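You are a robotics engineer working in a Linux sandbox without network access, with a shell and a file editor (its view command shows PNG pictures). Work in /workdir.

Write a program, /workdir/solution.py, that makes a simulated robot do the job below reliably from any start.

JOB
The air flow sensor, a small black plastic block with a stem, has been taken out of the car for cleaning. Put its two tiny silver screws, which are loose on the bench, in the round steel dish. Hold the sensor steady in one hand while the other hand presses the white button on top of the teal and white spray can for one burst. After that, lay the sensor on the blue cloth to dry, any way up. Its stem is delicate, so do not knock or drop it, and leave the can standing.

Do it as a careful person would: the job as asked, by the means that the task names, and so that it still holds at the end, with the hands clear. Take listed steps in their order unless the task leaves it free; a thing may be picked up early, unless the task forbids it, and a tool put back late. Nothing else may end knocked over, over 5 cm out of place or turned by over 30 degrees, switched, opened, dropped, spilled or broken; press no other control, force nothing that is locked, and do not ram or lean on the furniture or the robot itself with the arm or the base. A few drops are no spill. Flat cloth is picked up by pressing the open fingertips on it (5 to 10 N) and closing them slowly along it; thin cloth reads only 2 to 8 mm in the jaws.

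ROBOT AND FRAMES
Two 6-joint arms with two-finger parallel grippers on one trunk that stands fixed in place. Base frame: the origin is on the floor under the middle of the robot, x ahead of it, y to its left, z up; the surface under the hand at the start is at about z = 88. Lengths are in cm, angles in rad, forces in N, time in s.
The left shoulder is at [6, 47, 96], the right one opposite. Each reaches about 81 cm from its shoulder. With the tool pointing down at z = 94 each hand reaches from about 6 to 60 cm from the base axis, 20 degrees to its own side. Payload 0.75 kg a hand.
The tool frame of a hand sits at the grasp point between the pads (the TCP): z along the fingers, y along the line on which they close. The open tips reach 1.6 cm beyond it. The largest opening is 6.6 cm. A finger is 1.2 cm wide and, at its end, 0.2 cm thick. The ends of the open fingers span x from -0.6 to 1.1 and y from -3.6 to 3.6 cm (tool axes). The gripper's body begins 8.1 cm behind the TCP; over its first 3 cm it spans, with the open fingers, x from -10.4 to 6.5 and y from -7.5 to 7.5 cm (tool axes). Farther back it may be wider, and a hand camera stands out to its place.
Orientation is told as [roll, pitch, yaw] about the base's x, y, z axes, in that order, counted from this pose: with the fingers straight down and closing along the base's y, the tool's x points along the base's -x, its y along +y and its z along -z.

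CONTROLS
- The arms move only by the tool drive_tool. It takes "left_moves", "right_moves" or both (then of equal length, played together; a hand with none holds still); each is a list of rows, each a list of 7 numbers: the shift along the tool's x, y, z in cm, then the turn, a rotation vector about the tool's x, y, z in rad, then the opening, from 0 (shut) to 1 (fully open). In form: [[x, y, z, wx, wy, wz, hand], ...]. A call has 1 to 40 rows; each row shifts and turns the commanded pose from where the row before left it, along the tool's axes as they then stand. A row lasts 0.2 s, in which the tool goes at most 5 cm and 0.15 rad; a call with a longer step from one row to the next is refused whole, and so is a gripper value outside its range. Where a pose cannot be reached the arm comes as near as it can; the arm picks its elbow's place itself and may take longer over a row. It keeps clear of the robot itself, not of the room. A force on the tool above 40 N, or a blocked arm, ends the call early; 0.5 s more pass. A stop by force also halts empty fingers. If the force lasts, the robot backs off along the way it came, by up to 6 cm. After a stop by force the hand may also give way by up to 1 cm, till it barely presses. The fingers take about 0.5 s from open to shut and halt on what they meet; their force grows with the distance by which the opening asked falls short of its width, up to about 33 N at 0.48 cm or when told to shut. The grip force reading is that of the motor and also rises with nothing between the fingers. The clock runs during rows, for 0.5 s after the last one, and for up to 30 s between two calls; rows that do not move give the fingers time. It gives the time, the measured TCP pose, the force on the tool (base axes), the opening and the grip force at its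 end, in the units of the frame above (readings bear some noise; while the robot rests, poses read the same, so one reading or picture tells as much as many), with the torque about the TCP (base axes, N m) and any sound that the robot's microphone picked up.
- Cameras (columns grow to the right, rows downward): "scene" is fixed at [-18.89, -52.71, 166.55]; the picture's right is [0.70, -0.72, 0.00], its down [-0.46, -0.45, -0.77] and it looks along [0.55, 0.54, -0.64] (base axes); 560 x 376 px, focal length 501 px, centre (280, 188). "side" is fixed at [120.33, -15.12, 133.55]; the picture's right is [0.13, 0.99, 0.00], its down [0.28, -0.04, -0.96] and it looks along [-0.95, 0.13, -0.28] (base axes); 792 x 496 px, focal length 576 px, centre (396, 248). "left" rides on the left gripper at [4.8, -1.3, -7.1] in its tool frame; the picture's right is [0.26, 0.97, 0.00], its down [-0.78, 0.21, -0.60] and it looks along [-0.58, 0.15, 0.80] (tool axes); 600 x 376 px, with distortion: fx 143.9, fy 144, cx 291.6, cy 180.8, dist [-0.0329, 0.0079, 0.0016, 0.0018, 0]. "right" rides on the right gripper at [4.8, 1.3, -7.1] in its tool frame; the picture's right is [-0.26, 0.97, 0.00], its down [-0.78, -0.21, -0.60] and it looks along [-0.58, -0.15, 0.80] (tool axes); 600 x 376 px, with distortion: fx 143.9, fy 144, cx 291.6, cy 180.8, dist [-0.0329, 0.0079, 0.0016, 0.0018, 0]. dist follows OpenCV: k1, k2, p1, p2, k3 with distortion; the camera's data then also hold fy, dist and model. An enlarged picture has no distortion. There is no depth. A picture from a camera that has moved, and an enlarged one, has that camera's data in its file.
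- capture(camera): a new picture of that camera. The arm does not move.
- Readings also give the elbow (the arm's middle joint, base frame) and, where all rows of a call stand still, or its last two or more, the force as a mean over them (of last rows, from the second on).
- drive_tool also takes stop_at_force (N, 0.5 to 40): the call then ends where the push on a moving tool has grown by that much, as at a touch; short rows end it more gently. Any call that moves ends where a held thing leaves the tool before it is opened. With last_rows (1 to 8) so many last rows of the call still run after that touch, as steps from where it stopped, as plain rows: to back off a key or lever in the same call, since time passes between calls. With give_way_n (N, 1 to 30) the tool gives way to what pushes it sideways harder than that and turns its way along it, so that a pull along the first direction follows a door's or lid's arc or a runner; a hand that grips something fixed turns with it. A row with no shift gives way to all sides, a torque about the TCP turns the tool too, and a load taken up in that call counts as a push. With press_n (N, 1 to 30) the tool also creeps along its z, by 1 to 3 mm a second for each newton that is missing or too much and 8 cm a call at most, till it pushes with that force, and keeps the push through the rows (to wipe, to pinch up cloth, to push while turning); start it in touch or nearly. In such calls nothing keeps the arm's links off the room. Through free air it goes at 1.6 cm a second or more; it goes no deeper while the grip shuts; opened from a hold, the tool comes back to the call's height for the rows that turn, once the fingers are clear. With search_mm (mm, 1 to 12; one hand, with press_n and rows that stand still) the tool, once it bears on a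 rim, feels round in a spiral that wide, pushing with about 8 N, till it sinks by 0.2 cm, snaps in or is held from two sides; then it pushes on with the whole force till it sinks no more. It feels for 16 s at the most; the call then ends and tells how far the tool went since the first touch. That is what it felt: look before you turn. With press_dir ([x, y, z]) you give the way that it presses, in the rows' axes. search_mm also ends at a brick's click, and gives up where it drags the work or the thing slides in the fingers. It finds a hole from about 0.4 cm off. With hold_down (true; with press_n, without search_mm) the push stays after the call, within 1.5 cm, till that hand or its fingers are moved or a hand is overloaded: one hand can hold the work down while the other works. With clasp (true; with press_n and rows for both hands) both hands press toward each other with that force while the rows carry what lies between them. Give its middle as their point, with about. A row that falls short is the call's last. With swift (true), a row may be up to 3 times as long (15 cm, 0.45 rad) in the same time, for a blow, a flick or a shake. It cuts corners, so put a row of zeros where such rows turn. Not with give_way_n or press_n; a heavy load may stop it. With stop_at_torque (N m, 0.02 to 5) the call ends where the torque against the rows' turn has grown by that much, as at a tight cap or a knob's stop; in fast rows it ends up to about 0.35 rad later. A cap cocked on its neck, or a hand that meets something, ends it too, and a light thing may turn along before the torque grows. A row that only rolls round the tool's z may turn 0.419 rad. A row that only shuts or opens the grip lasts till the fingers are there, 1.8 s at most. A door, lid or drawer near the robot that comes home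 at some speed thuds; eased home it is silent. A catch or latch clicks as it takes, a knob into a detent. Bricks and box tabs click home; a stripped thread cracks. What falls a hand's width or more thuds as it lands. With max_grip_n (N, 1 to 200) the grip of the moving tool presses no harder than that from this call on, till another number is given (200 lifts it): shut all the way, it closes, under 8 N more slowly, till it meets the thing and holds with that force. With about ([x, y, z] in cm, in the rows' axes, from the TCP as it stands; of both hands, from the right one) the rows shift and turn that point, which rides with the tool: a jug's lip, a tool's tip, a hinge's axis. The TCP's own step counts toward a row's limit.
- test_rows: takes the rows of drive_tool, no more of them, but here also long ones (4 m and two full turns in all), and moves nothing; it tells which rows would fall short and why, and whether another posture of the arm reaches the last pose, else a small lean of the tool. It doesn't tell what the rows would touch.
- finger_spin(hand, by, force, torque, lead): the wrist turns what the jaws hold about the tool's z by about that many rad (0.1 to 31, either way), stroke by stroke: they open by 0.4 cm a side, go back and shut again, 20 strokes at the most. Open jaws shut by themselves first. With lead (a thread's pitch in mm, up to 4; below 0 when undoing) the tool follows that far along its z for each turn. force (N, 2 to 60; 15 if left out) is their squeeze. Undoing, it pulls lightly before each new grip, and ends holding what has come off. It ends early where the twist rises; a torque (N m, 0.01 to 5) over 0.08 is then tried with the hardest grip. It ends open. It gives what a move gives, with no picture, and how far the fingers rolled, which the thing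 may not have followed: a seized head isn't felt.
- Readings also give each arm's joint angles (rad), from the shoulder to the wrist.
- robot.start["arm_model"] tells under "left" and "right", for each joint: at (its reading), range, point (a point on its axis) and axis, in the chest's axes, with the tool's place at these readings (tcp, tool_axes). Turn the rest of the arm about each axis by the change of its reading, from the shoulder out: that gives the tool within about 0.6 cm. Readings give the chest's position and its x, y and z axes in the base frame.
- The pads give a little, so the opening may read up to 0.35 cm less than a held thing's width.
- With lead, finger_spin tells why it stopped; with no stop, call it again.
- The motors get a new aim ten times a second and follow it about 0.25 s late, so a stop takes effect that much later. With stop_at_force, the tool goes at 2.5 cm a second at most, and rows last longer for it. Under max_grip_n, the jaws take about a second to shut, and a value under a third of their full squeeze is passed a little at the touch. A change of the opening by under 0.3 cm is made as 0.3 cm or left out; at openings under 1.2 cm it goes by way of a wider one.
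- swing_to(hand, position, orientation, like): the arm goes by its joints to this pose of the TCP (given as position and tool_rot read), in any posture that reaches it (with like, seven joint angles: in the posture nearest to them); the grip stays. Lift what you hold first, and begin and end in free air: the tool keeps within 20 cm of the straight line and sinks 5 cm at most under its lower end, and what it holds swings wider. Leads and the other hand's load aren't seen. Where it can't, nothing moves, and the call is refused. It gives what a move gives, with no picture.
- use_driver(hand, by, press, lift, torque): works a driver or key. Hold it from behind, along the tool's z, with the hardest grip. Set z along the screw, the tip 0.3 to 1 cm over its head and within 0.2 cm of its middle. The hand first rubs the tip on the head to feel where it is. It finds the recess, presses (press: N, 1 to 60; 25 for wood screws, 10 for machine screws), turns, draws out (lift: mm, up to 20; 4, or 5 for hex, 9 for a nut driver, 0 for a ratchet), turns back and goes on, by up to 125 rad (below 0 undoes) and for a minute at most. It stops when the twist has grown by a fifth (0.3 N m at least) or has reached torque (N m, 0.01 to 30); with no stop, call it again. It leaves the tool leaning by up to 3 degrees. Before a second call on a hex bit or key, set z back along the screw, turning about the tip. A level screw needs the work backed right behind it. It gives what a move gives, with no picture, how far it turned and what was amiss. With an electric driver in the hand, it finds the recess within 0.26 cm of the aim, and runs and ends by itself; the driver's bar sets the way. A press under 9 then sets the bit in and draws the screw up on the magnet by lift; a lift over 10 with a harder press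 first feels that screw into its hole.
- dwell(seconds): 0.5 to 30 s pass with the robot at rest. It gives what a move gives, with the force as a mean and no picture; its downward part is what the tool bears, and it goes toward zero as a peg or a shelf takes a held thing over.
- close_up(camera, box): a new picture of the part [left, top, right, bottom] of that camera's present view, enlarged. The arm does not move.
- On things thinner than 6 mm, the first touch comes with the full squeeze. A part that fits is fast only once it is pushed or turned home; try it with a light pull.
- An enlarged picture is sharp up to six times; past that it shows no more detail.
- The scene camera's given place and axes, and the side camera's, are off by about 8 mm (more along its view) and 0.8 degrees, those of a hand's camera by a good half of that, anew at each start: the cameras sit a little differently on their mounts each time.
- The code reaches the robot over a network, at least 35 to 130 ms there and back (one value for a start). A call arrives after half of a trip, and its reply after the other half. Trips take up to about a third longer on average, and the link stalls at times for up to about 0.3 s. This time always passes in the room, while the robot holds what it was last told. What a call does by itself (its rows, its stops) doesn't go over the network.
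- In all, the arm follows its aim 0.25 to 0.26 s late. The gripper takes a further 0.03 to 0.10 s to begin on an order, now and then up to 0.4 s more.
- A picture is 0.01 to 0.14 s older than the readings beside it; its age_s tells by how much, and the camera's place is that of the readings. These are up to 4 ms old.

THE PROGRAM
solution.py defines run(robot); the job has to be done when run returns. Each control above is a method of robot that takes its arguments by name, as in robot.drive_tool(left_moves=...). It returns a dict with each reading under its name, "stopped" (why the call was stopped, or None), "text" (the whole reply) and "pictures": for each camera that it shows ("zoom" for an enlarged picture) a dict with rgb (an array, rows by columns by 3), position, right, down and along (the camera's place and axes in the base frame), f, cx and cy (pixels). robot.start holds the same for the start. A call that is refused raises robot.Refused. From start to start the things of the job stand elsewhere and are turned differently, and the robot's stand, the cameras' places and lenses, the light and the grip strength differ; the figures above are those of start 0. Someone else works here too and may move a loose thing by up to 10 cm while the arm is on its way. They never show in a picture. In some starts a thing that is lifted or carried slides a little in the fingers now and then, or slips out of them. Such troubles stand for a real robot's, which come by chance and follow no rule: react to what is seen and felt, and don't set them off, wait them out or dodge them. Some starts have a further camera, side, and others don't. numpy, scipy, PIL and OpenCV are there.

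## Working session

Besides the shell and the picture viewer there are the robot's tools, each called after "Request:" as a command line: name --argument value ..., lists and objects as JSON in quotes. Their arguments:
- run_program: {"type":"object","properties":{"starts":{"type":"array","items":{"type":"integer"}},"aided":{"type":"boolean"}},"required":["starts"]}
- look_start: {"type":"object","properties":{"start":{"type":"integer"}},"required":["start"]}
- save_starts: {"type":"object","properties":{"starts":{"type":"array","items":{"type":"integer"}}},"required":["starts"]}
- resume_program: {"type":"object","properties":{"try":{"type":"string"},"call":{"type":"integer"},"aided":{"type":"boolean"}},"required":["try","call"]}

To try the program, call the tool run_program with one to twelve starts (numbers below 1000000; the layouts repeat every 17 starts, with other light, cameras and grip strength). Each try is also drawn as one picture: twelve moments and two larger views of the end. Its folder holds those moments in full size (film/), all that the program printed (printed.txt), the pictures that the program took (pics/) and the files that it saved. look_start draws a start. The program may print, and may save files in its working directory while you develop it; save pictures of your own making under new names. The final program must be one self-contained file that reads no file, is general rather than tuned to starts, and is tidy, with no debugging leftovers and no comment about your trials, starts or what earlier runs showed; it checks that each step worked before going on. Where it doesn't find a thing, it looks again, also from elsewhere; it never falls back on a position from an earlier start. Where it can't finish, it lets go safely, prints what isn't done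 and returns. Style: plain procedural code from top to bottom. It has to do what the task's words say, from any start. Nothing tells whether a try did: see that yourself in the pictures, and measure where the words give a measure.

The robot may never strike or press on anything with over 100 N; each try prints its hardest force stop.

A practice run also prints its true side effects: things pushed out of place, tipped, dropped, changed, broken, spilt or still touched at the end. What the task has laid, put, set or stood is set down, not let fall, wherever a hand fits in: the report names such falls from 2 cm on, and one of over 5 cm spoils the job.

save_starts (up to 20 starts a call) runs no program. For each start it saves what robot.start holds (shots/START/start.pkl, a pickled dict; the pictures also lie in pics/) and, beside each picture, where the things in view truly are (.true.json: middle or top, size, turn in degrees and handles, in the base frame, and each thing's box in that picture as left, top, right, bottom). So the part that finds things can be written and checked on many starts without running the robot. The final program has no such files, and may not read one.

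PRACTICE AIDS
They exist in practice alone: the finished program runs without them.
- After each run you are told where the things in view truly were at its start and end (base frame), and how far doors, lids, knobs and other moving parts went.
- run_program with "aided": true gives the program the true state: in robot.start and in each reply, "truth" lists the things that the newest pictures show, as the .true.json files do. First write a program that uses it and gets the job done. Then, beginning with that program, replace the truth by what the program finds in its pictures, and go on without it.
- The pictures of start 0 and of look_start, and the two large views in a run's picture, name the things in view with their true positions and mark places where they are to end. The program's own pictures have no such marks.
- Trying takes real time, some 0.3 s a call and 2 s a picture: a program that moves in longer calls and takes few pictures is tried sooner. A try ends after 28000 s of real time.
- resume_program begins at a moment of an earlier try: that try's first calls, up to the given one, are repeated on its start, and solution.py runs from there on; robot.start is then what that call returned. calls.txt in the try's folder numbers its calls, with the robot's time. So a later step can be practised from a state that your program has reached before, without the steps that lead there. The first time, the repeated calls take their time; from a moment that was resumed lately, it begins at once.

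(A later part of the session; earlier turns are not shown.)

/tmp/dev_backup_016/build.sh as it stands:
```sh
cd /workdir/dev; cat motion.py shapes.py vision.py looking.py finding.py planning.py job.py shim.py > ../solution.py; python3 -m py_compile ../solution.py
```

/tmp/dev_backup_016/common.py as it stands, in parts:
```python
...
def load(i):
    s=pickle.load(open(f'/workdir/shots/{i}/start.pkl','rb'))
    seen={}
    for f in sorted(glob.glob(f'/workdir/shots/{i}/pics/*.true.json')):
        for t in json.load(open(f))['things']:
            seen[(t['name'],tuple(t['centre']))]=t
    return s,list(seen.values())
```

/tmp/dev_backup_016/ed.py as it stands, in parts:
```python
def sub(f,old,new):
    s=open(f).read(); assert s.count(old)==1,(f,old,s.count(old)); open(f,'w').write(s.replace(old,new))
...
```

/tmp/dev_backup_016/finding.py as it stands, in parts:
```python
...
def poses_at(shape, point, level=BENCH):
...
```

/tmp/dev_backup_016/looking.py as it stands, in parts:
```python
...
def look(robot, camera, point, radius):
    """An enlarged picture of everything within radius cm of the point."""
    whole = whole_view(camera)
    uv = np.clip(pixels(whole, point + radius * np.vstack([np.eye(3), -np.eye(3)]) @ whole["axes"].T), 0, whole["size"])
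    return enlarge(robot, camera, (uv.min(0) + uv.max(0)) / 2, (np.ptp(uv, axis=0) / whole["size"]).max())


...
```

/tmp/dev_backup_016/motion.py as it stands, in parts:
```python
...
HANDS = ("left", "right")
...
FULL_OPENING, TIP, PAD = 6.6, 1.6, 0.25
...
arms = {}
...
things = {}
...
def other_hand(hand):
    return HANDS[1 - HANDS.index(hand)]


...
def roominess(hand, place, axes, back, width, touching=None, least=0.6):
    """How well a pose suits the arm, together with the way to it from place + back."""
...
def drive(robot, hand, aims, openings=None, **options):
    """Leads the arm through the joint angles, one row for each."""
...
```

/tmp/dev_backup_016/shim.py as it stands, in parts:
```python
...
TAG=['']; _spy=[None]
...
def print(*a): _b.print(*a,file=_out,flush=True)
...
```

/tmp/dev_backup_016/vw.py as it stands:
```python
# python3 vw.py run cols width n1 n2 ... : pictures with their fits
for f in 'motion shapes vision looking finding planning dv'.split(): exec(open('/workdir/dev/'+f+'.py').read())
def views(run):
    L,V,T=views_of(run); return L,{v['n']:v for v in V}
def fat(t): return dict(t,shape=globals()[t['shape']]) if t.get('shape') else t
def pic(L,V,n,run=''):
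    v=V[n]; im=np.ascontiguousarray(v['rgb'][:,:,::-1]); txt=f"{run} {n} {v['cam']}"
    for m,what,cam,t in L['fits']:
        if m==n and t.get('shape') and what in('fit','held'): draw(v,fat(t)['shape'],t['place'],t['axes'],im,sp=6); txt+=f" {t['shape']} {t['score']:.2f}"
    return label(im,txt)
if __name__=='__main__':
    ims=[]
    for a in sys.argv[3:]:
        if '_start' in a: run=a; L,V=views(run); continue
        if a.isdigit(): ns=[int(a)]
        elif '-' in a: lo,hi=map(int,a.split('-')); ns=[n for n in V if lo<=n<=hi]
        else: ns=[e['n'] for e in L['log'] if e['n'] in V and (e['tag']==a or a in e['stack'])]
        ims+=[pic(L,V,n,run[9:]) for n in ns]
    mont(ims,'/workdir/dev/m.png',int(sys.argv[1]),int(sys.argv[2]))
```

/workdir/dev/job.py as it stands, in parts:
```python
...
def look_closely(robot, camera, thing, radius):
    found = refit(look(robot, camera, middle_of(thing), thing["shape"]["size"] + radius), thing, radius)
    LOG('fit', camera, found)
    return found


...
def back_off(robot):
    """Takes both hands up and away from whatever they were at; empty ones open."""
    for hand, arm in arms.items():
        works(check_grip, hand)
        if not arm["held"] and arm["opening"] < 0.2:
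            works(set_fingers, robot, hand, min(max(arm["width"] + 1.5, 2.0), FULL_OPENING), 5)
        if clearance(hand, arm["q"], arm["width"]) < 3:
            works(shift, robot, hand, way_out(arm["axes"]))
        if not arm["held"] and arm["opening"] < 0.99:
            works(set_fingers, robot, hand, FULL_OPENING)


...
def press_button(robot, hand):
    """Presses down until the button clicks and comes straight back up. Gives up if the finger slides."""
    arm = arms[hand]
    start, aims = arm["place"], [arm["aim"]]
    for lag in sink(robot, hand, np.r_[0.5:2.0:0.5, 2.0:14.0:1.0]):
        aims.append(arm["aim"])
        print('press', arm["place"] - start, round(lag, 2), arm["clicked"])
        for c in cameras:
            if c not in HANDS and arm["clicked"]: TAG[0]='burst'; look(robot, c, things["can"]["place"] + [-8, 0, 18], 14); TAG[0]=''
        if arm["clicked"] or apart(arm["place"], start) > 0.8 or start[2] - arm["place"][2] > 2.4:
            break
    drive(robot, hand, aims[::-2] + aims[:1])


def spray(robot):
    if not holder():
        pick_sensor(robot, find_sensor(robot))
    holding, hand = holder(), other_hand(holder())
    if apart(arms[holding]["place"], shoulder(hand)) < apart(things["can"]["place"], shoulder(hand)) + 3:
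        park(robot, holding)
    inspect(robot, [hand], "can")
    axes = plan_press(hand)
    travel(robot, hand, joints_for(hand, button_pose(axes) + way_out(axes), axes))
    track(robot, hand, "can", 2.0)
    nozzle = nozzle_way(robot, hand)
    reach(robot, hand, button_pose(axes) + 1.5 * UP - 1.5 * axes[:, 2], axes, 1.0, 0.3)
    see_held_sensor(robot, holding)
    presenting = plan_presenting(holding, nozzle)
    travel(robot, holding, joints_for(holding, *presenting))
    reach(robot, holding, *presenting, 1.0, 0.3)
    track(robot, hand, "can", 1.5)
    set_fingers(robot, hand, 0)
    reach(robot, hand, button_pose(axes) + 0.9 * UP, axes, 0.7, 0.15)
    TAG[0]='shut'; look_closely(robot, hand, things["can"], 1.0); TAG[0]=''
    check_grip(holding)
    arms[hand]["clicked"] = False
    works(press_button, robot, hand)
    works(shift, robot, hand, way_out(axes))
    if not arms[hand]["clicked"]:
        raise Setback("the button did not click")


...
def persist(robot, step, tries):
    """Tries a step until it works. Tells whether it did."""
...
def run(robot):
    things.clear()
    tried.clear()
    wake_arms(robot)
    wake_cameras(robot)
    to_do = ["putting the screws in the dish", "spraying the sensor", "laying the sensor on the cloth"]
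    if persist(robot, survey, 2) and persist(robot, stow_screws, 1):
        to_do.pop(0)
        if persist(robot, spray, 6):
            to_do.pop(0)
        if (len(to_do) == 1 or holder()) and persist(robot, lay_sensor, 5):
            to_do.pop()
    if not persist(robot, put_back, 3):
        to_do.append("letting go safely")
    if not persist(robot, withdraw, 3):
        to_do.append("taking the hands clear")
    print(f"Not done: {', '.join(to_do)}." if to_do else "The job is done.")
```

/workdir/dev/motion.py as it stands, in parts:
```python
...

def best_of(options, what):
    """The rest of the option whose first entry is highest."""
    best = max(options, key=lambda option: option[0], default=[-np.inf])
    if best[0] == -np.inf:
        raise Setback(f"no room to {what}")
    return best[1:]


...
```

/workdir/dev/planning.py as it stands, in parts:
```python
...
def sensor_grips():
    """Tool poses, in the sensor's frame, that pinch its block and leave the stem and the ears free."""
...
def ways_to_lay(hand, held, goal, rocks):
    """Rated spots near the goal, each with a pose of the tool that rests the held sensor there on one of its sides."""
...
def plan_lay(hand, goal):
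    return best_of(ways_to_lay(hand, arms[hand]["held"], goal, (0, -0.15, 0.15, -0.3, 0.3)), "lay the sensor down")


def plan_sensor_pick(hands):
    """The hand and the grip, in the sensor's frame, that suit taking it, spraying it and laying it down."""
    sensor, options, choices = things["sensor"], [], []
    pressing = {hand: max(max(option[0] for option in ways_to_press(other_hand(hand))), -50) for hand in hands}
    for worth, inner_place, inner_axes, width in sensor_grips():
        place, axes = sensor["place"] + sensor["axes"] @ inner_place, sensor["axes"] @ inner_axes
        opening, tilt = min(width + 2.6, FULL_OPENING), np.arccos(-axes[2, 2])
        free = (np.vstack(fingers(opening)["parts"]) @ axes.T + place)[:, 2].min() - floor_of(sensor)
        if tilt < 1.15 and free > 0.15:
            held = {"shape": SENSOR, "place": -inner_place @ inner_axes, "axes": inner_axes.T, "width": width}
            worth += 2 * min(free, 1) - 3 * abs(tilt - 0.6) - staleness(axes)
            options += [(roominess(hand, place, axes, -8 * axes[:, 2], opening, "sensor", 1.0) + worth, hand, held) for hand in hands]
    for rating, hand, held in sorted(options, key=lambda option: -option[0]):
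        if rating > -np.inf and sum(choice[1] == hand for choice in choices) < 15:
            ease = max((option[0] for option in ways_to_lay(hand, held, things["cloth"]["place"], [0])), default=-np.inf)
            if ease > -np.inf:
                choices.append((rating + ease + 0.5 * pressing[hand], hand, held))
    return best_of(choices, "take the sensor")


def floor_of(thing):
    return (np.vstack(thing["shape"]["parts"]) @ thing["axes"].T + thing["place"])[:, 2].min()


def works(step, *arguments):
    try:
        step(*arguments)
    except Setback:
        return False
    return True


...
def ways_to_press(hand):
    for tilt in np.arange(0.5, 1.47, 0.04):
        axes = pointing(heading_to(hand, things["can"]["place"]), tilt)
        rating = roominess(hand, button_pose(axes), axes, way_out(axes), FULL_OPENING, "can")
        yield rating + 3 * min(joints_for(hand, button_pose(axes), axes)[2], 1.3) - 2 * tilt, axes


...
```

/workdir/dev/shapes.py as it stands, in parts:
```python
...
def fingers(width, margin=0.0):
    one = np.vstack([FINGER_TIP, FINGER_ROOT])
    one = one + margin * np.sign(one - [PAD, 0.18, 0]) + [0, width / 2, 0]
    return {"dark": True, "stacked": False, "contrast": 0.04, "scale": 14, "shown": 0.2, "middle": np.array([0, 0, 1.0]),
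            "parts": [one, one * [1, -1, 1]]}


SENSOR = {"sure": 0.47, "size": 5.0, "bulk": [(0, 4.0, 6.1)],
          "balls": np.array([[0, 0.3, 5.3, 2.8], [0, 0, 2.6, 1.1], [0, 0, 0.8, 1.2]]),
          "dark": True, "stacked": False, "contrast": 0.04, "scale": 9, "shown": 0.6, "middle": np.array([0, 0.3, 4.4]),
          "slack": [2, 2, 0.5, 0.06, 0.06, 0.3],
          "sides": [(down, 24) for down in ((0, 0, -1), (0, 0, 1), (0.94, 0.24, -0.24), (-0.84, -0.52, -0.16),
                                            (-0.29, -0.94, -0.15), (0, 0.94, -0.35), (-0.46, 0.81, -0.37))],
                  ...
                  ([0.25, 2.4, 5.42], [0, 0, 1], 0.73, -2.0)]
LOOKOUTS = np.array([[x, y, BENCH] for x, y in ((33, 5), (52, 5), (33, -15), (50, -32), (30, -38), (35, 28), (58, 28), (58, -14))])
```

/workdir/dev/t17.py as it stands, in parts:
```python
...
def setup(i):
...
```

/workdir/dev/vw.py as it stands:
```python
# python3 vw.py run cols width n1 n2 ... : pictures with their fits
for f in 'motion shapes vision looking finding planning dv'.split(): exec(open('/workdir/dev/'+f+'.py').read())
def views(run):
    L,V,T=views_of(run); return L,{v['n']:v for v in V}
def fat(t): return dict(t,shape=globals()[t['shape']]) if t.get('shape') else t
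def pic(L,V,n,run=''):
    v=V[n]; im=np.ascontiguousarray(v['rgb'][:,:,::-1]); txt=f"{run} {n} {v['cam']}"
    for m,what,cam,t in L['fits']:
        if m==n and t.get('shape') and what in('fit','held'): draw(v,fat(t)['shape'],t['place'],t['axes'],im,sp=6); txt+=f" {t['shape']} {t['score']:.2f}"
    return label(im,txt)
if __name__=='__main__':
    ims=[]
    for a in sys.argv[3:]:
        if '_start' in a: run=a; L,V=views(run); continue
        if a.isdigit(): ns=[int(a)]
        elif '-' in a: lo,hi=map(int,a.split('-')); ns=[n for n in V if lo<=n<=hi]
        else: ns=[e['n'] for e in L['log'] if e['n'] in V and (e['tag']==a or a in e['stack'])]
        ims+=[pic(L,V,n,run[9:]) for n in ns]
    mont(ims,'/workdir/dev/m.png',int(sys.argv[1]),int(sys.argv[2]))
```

```bash
cd /workdir/dev && cat > t45.py <<'E'
exec(open('/workdir/dev/vw.py').read().split("if __name__")[0])
def restore(L,n):
    e=[e for e in L['log'] if e['n']==n][0]
    for h in HANDS:
        arms[h].update(e['arms'][h])
        if arms[h]['held']: arms[h]['held']=fat(arms[h]['held'])
    things.clear(); things.update({k:fat(t) for k,t in e['things'].items()})
if __name__=='__main__':
  L,V=views('018_start10')
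  for n in (116,118,146):
    restore(L,n); sensor=things['sensor']; print(n,sensor['place'],things['cloth']['place'],[arms[h]['level'] for h in HANDS])
    for hand in HANDS:
        c=[0,0,0,0,0]
        for worth, inner_place, inner_axes, width in sensor_grips():
            place, axes = sensor["place"] + sensor["axes"] @ inner_place, sensor["axes"] @ inner_axes
            opening, tilt = min(width + 2.6, FULL_OPENING), np.arccos(-axes[2, 2])
            free = (np.vstack(fingers(opening)["parts"]) @ axes.T + place)[:, 2].min() - floor_of(sensor)
            c[0]+=1
            if tilt<1.15 and free>0.15:
                c[1]+=1; held = {"shape": SENSOR, "place": -inner_place @ inner_axes, "axes": inner_axes.T, "width": width}
                r=roominess(hand, place, axes, -8 * axes[:, 2], opening, "sensor", 1.0)
                if r>-np.inf:
                    c[2]+=1; e0=max((o[0] for o in ways_to_lay(hand, held, things["cloth"]["place"], [0])), default=-np.inf); e1=max((o[0] for o in ways_to_lay(hand, held, things["cloth"]["place"], [-.3,-.15,.15,.3])), default=-np.inf)
                    print('   ',hand,width,round(tilt,2),round(free,2),round(r,1),round(e0,1),round(e1,1))
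        print(hand,c)
E
python3 t45.py
```

```text
116 [ 24.03 -17.29  94.05] [52.16 14.77 88.  ] [np.float64(87.79513676311608), np.float64(88.63939743875633)]
left [632, 44, 0, 0, 0]
    right 4.0 0.63 0.24 4.6 -inf -3.4
    right 4.0 0.63 0.24 2.5 -inf -8.3
    right 4.0 0.45 0.32 5.4 -inf -inf
    right 4.0 0.45 0.32 5.6 -inf -10.4
    right 4.0 0.28 0.4 5.4 -inf -inf
    right 4.0 0.28 0.4 6.0 -inf -inf
    right 4.0 0.11 0.49 5.5 -inf -inf
    right 4.0 0.11 0.49 6.0 -inf -inf
    right 4.0 0.07 0.15 5.6 -inf -inf
    right 4.0 0.07 0.15 6.0 -inf -inf
    right 4.0 0.07 0.5 5.6 -inf -inf
    right 4.0 0.07 0.5 6.0 -inf -inf
    right 4.0 0.25 0.42 5.6 -inf -inf
    right 4.0 0.25 0.42 5.8 -inf -inf
    right 4.0 0.42 0.33 5.5 -inf -4.5
    right 4.0 0.42 0.33 5.6 -inf -inf
    right 4.0 0.59 0.26 3.1 -inf -2.2
    right 4.0 0.59 0.26 5.1 -inf -3.8
    right 4.0 0.77 0.19 3.1 -inf -3.0
    right 4.0 0.28 0.23 5.4 -inf -inf
    right 4.0 0.28 0.23 6.0 -inf -inf
    right 4.0 0.11 0.32 5.5 -inf -inf
    right 4.0 0.11 0.32 6.0 -inf -inf
    right 4.0 0.07 0.34 5.6 -inf -inf
    right 4.0 0.07 0.34 6.0 -inf -inf
    right 4.0 0.25 0.25 5.6 -inf -inf
    right 4.0 0.25 0.25 5.8 -inf -inf
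    right 4.0 0.42 0.17 5.4 -inf -6.4
    right 4.0 0.42 0.17 5.6 -inf -inf
    right 3.25 0.16 0.18 5.2 -inf -inf
    right 3.25 0.16 0.18 6.1 -inf -inf
    right 3.25 0.04 0.26 5.5 -inf -inf
    right 3.25 0.04 0.26 6.1 -inf -inf
    right 3.25 0.34 0.21 4.8 -inf -inf
    right 3.25 0.34 0.21 6.1 -inf -inf
    right 3.25 0.16 0.3 5.2 -inf -inf
    right 3.25 0.16 0.3 6.1 -inf -inf
    right 3.25 0.04 0.37 5.5 -inf -inf
    right 3.25 0.04 0.37 6.1 -inf -inf
    right 3.25 0.19 0.28 5.5 -inf -inf
    right 3.25 0.19 0.28 6.0 -inf -inf
    right 3.25 0.37 0.2 5.4 -inf -inf
    right 3.25 0.37 0.2 5.8 -inf -inf
right [632, 44, 43, 0, 0]
118 [ 24.5  -17.35  94.55] [52.16 14.77 88.  ] [np.float64(87.79513676311608), np.float64(88.40930125917187)]
left [632, 48, 0, 0, 0]
    right 4.0 0.57 0.31 5.1 -inf -3.4
    right 4.0 0.57 0.31 4.6 -inf -8.4
    right 4.0 0.4 0.39 5.4 -inf -inf
    right 4.0 0.4 0.39 6.0 -inf -10.4
    right 4.0 0.22 0.47 5.5 -inf -inf
    right 4.0 0.22 0.47 6.0 -inf -inf
    right 4.0 0.05 0.21 5.5 -inf -inf
    right 4.0 0.05 0.21 6.0 -inf -inf
    right 4.0 0.05 0.56 5.5 -inf -inf
    right 4.0 0.05 0.56 6.0 -inf -inf
    right 4.0 0.13 0.17 5.6 -inf -inf
    right 4.0 0.13 0.17 5.9 -inf -inf
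    right 4.0 0.13 0.52 5.6 -inf -inf
    right 4.0 0.13 0.52 5.9 -inf -inf
    right 4.0 0.3 0.43 5.5 -inf -inf
    right 4.0 0.3 0.43 5.8 -inf -inf
    right 4.0 0.47 0.35 5.5 -inf -4.5
    right 4.0 0.47 0.35 5.6 -inf -inf
    right 4.0 0.65 0.28 2.9 -inf -2.2
    right 4.0 0.65 0.28 5.2 -inf -3.7
    right 4.0 0.82 0.21 3.2 -inf -1.7
    right 4.0 0.22 0.33 5.5 -inf -inf
    right 4.0 0.22 0.33 6.0 -inf -inf
    right 4.0 0.05 0.42 5.5 -inf -inf
    right 4.0 0.05 0.42 6.0 -inf -inf
    right 4.0 0.13 0.38 5.5 -inf -inf
    right 4.0 0.13 0.38 5.9 -inf -inf
    right 4.0 0.3 0.3 5.5 -inf -inf
    right 4.0 0.3 0.3 5.8 -inf -inf
    right 4.0 0.47 0.22 5.4 -inf -6.4
    right 4.0 0.47 0.22 5.6 -inf -inf
    right 3.25 0.18 0.18 5.2 -inf -inf
    right 3.25 0.18 0.18 6.1 -inf -inf
    right 3.25 0.03 0.27 5.5 -inf -inf
    right 3.25 0.03 0.27 6.1 -inf -inf
    right 3.25 0.35 0.2 4.8 -inf -inf
    right 3.25 0.35 0.2 6.1 -inf -inf
    right 3.25 0.18 0.28 5.1 -inf -inf
    right 3.25 0.18 0.28 6.1 -inf -inf
    right 3.25 0.03 0.37 5.5 -inf -inf
    right 3.25 0.03 0.37 6.1 -inf -inf
    right 3.25 0.18 0.28 5.5 -inf -inf
    right 3.25 0.18 0.28 6.0 -inf -inf
    right 3.25 0.35 0.2 5.5 -inf -inf
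    right 3.25 0.35 0.2 5.8 -inf -inf
right [632, 48, 45, 0, 0]
146 [ 24.66 -17.25  94.16] [52.16 14.77 88.  ] [np.float64(87.79513676311608), np.float64(88.03616342719354)]
left [632, 46, 0, 0, 0]
    right 4.0 0.58 0.29 5.1 -inf -3.3
    right 4.0 0.58 0.29 4.4 -inf -8.3
    right 4.0 0.41 0.36 5.4 -inf -inf
    right 4.0 0.41 0.36 6.0 -inf -10.4
    right 4.0 0.23 0.45 5.5 -inf -inf
    right 4.0 0.23 0.45 6.0 -inf -inf
    right 4.0 0.06 0.18 5.5 -inf -inf
    right 4.0 0.06 0.18 6.0 -inf -inf
    right 4.0 0.06 0.53 5.5 -inf -inf
    right 4.0 0.06 0.53 6.0 -inf -inf
    right 4.0 0.12 0.15 5.6 -inf -inf
    right 4.0 0.12 0.15 5.9 -inf -inf
    right 4.0 0.12 0.5 5.6 -inf -inf
    right 4.0 0.12 0.5 5.9 -inf -inf
    right 4.0 0.29 0.42 5.5 -inf -inf
    right 4.0 0.29 0.42 5.8 -inf -inf
    right 4.0 0.47 0.34 5.5 -inf -4.4
    right 4.0 0.47 0.34 5.6 -inf -inf
    right 4.0 0.64 0.26 3.1 -inf -2.1
    right 4.0 0.64 0.26 5.2 -inf -3.7
    right 4.0 0.82 0.2 3.3 0.1 -1.7
    right 4.0 0.23 0.31 5.4 -inf -inf
    right 4.0 0.23 0.31 6.0 -inf -inf
    right 4.0 0.06 0.39 5.5 -inf -inf
    right 4.0 0.06 0.39 6.0 -inf -inf
    right 4.0 0.12 0.36 5.5 -inf -inf
    right 4.0 0.12 0.36 5.9 -inf -inf
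    right 4.0 0.29 0.28 5.5 -inf -inf
    right 4.0 0.29 0.28 5.8 -inf -inf
    right 4.0 0.47 0.2 5.4 -inf -6.3
    right 4.0 0.47 0.2 5.6 -inf -inf
    right 3.25 0.18 0.18 5.2 -inf -inf
    right 3.25 0.18 0.18 6.1 -inf -inf
    right 3.25 0.02 0.27 5.5 -inf -inf
    right 3.25 0.02 0.27 6.1 -inf -inf
    right 3.25 0.35 0.2 4.8 -inf -inf
    right 3.25 0.35 0.2 6.1 -inf -inf
    right 3.25 0.18 0.28 5.1 -inf -inf
    right 3.25 0.18 0.28 6.1 -inf -inf
    right 3.25 0.02 0.37 5.5 -inf -inf
    right 3.25 0.02 0.37 6.1 -inf -inf
    right 3.25 0.17 0.29 5.5 -inf -inf
    right 3.25 0.17 0.29 6.0 -inf -inf
    right 3.25 0.35 0.2 5.5 -inf -inf
    right 3.25 0.35 0.2 5.8 -inf -inf
right [632, 46, 45, 0, 0]
```

```bash
cd /workdir/dev && python3 - <<'E'
import pickle,numpy as np,glob
for run in sorted(glob.glob('/workdir/runs/01[78]_*')):
    L=pickle.load(open(run+'/log.pkl','rb')); out=[]
    for e in L['log']:
        if 'press_button' in e['stack'] and e['call'][0]=='drive_tool':
            h=[k for k in e['call'][1] if k.endswith('moves')][0][:-6]
            b=[t for t in e['truth'] if t['name']=='spray button']
            out.append('%s F%.0f%s'%({k:v for k,v in b[0].items() if 'slid' in k or 'joint' in k or 'open' in k}.values() if 0 else round(107.3-b[0]['centre'][2],2) if b else '?',e[h+'_wrist_force'][2],'*' if 'click' in e['text'] else ''))
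            if 'click' in e['text']: txt=e['text']; bb=b
    print(run[-11:],' | '.join(out))
print([l for l in txt.split('\n') if 'heard' in l],bb)
E
```

```text
017_start10 
017_start11 0.0 F6 | 0.0 F11 | 0.0 F14 | 0.1 F14 | 0.1 F17 | 0.2 F19* | 0.0 F-7
017_start12 0.0 F6 | 0.0 F6 | 0.0 F8 | 0.0 F8 | 0.0 F11 | 0.1 F14 | 0.2 F18* | 0.0 F-10
/017_start5 0.0 F6 | 0.0 F11 | 0.0 F12 | 0.1 F15 | 0.1 F15 | 0.1 F15 | 0.2 F14* | 0.0 F-3
/017_start7 0.0 F0 | 0.0 F12 | 0.0 F15 | 0.0 F16 | 0.0 F19 | 0.1 F20 | 0.1 F22 | 0.2 F26 | 0.2 F28* | 0.0 F-9
/017_start9 0.0 F6 | 0.0 F3 | 0.0 F7 | 0.0 F7 | 0.0 F9 | 0.0 F13 | 0.0 F16 | 0.1 F18 | 0.1 F20 | 0.3 F23* | 0.0 F-8
018_start10 0.0 F9 | 0.0 F8 | 0.0 F10 | 0.0 F13 | 0.0 F18 | 0.1 F25* | 0.0 F-11
018_start13 0.0 F7 | 0.0 F11 | 0.0 F13 | 0.0 F15 | 0.0 F16 | 0.1 F16 | 0.1 F17 | 0.1 F18 | 0.1 F19* | 0.0 F-6
018_start14 0.0 F8 | 0.0 F10 | 0.0 F13 | 0.1 F17 | 0.2 F18* | 0.0 F-8
018_start15 0.0 F7 | 0.0 F8 | 0.0 F12 | 0.1 F15 | 0.2 F18* | 0.0 F-7
018_start16 0.0 F7 | 0.0 F10 | 0.0 F14 | 0.1 F15 | 0.1 F17 | 0.2 F19* | 0.0 F-7
018_start22 0.0 F7 | 0.0 F4 | 0.0 F12 | 0.0 F13 | 0.1 F15 | 0.1 F15 | 0.2 F15* | 0.0 F-7
['heard: click'] [{'name': 'spray button', 'centre': [42.0, -18.0, 107.1], 'handles': [[42.0, -18.0, 107.8]], 'moves': 'slides', 'axis': [0.0, 0.0, -1.0], 'now': 0.22, 'shut_open': [0.0, 0.3]}]
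```

```bash
cd /workdir/dev && cat > e4.py <<'E'
from ed import *
sub('planning.py','''    for rating, hand, held in sorted(options, key=lambda option: -option[0]):
        if rating > -np.inf and sum(choice[1] == hand for choice in choices) < 15:
            ease = max((option[0] for option in ways_to_lay(hand, held, things["cloth"]["place"], [0])), default=-np.inf)
            if ease > -np.inf:
                choices.append((rating + ease + 0.5 * pressing[hand], hand, held))
    return''','''    options = sorted((option for option in options if option[0] > -np.inf), key=lambda option: -option[0])
    for rocks, (rating, hand, held) in [(rocks, option) for rocks in (ROCKS[:1], ROCKS[1:]) for option in options]:
        if sum(choice[1] == hand for choice in choices) < 15:
            ease = best_rating(ways_to_lay(hand, held, things["cloth"]["place"], rocks))
            if ease > -np.inf:
                choices.append((rating + ease + 0.5 * pressing[hand], hand, held))
    return''')
sub('planning.py','max(max(option[0] for option in ways_to_press(other_hand(hand))), -50)','max(best_rating(ways_to_press(other_hand(hand))), -50)')
sub('planning.py','goal, (0, -0.15, 0.15, -0.3, 0.3))','goal, ROCKS)')
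sub('shapes.py','LOOKOUTS =','ROCKS = (0, -0.15, 0.15, -0.3, 0.3)\nLOOKOUTS =')
sub('motion.py','def best_of(','''def best_rating(options):
    return max((option[0] for option in options), default=-np.inf)


def best_of(''')
sub('job.py','''    drive(robot, hand, aims[::-2] + aims[:1])''','''    further = [2 * aims[-1] - aims[-2]] * 2 if arm["clicked"] else []
    drive(robot, hand, further + aims[::-2] + aims[:1])''')
sub('job.py','"""Presses down until the button clicks and comes straight back up. Gives up if the finger slides."""','"""Presses down to the click and one step past it, and comes straight back up. Gives up if the finger slides."""')
sub('job.py','''        for c in cameras:
            if c not in HANDS and arm["clicked"]: TAG[0]='burst'; look(robot, c, things["can"]["place"] + [-8, 0, 18], 14); TAG[0]=''
''','')
sub('job.py','''    TAG[0]='shut'; look_closely(robot, hand, things["can"], 1.0); TAG[0]=''
''','')
sub('job.py','''        works(check_grip, hand)
''','''        if arm["held"]:
            works(drive, robot, hand, [arm["aim"]] * 4)
            works(check_grip, hand)
''')
sub('job.py','persist(robot, spray, 6)','persist(robot, spray, 8)')
E
python3 e4.py && sh build.sh && cat > t18.py <<'E'
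exec(open('t17.py').read().split("if __name__")[0])
# feasibility of every rest pose of the sensor after it has been moved
rng=np.random.default_rng(int(sys.argv[1])); import collections
G=sensor_grips(); sensor_grips=lambda:G
res=collections.defaultdict(list); tm=[]
for n in range(70):
    i=(n+8*int(sys.argv[1]))%17; setup(i); s=things['sensor']; a=rng.uniform(0,6.3); p=s['place']+rng.uniform(3,12)*np.array([np.cos(a),np.sin(a),0])
    if np.linalg.norm((p-things['can']['place'])[:2])<8 or p[0]<24: continue
    k=[1,1,2,3,4,5,6][n%7]; pl,ax=poses_at(SENSOR,p)[k*24+rng.integers(24)]; things['sensor']=dict(shape=SENSOR,place=pl,axes=ax); t0=time.time()
    try:
        h,held=plan_sensor_pick(HANDS); a=ax@held['axes'].T; res[k].append(f"{h[0]}{held['width']:.0f}/{np.degrees(np.arccos(-a[2,2])):.0f}")
    except Setback as e: res[k].append(f'FAIL{p[:2].round()}L{i}')
    tm.append(time.time()-t0)
for k in range(7): print(k,' '.join(res[k]))
print(np.mean(tm),max(tm))
E
(python3 t18.py 0 > o0.txt 2>&1 & python3 t18.py 1 > o1.txt 2>&1; wait); cat o0.txt o1.txt
```

```text
0 
1 r4/16 r4/24 r4/16 r4/24 r4/16 r4/26 r4/16 r4/24 r4/14 r4/24 r4/26 r4/36 r4/16 r4/14 r4/26 r4/24 r4/36 r4/26 r4/24 r4/24
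2 r4/32 r4/32 r4/34 r4/34 r4/25 r4/32 l4/41 r4/34 r4/32 r4/32
3 r4/38 r4/38 r1/33 r1/33 r1/20 r1/33 r1/30 r1/33
4 r1/24 r1/28 r1/24 r1/19 r3/33 r1/34 r3/33 r1/24 r3/33 r3/33
5 r3/21 r3/21 r3/21 r3/32 r3/32 r3/32 r3/21 r3/50 l3/21 r3/32
6 r3/22 FAIL[ 54. -33.]L13 r3/25 r3/41 r3/29 r3/29 r3/29 r3/25 r3/29
1.7795341762144175 7.582644462585449
0 
1 r4/24 r4/14 r4/26 r4/26 r4/26 r4/26 r4/26 r4/26 r4/24 r4/26 r4/14 l4/16 r4/26 r4/16 r4/26 r4/16 r4/26 r4/26 r4/36
2 r4/34 r4/25 r4/32 r4/34 r4/32 r4/25 r4/34 r4/32
3 r1/33 r1/33 r1/30 r1/33 r1/33 r1/20 r1/30 r1/33 r4/45 r4/38
4 r3/33 r1/24 r1/19 r3/33 r3/33 r3/33 r3/33 r3/33 r3/33
5 r3/32 r3/32 r3/50 r3/21 r3/32 r3/32 r3/31 r3/21 r3/32 r3/32
6 r3/29 r3/29 FAIL[ 63. -46.]L11 r3/29 r3/37 r3/25 r3/25 r3/37 r3/29
1.6157822829026443 4.623674154281616
```

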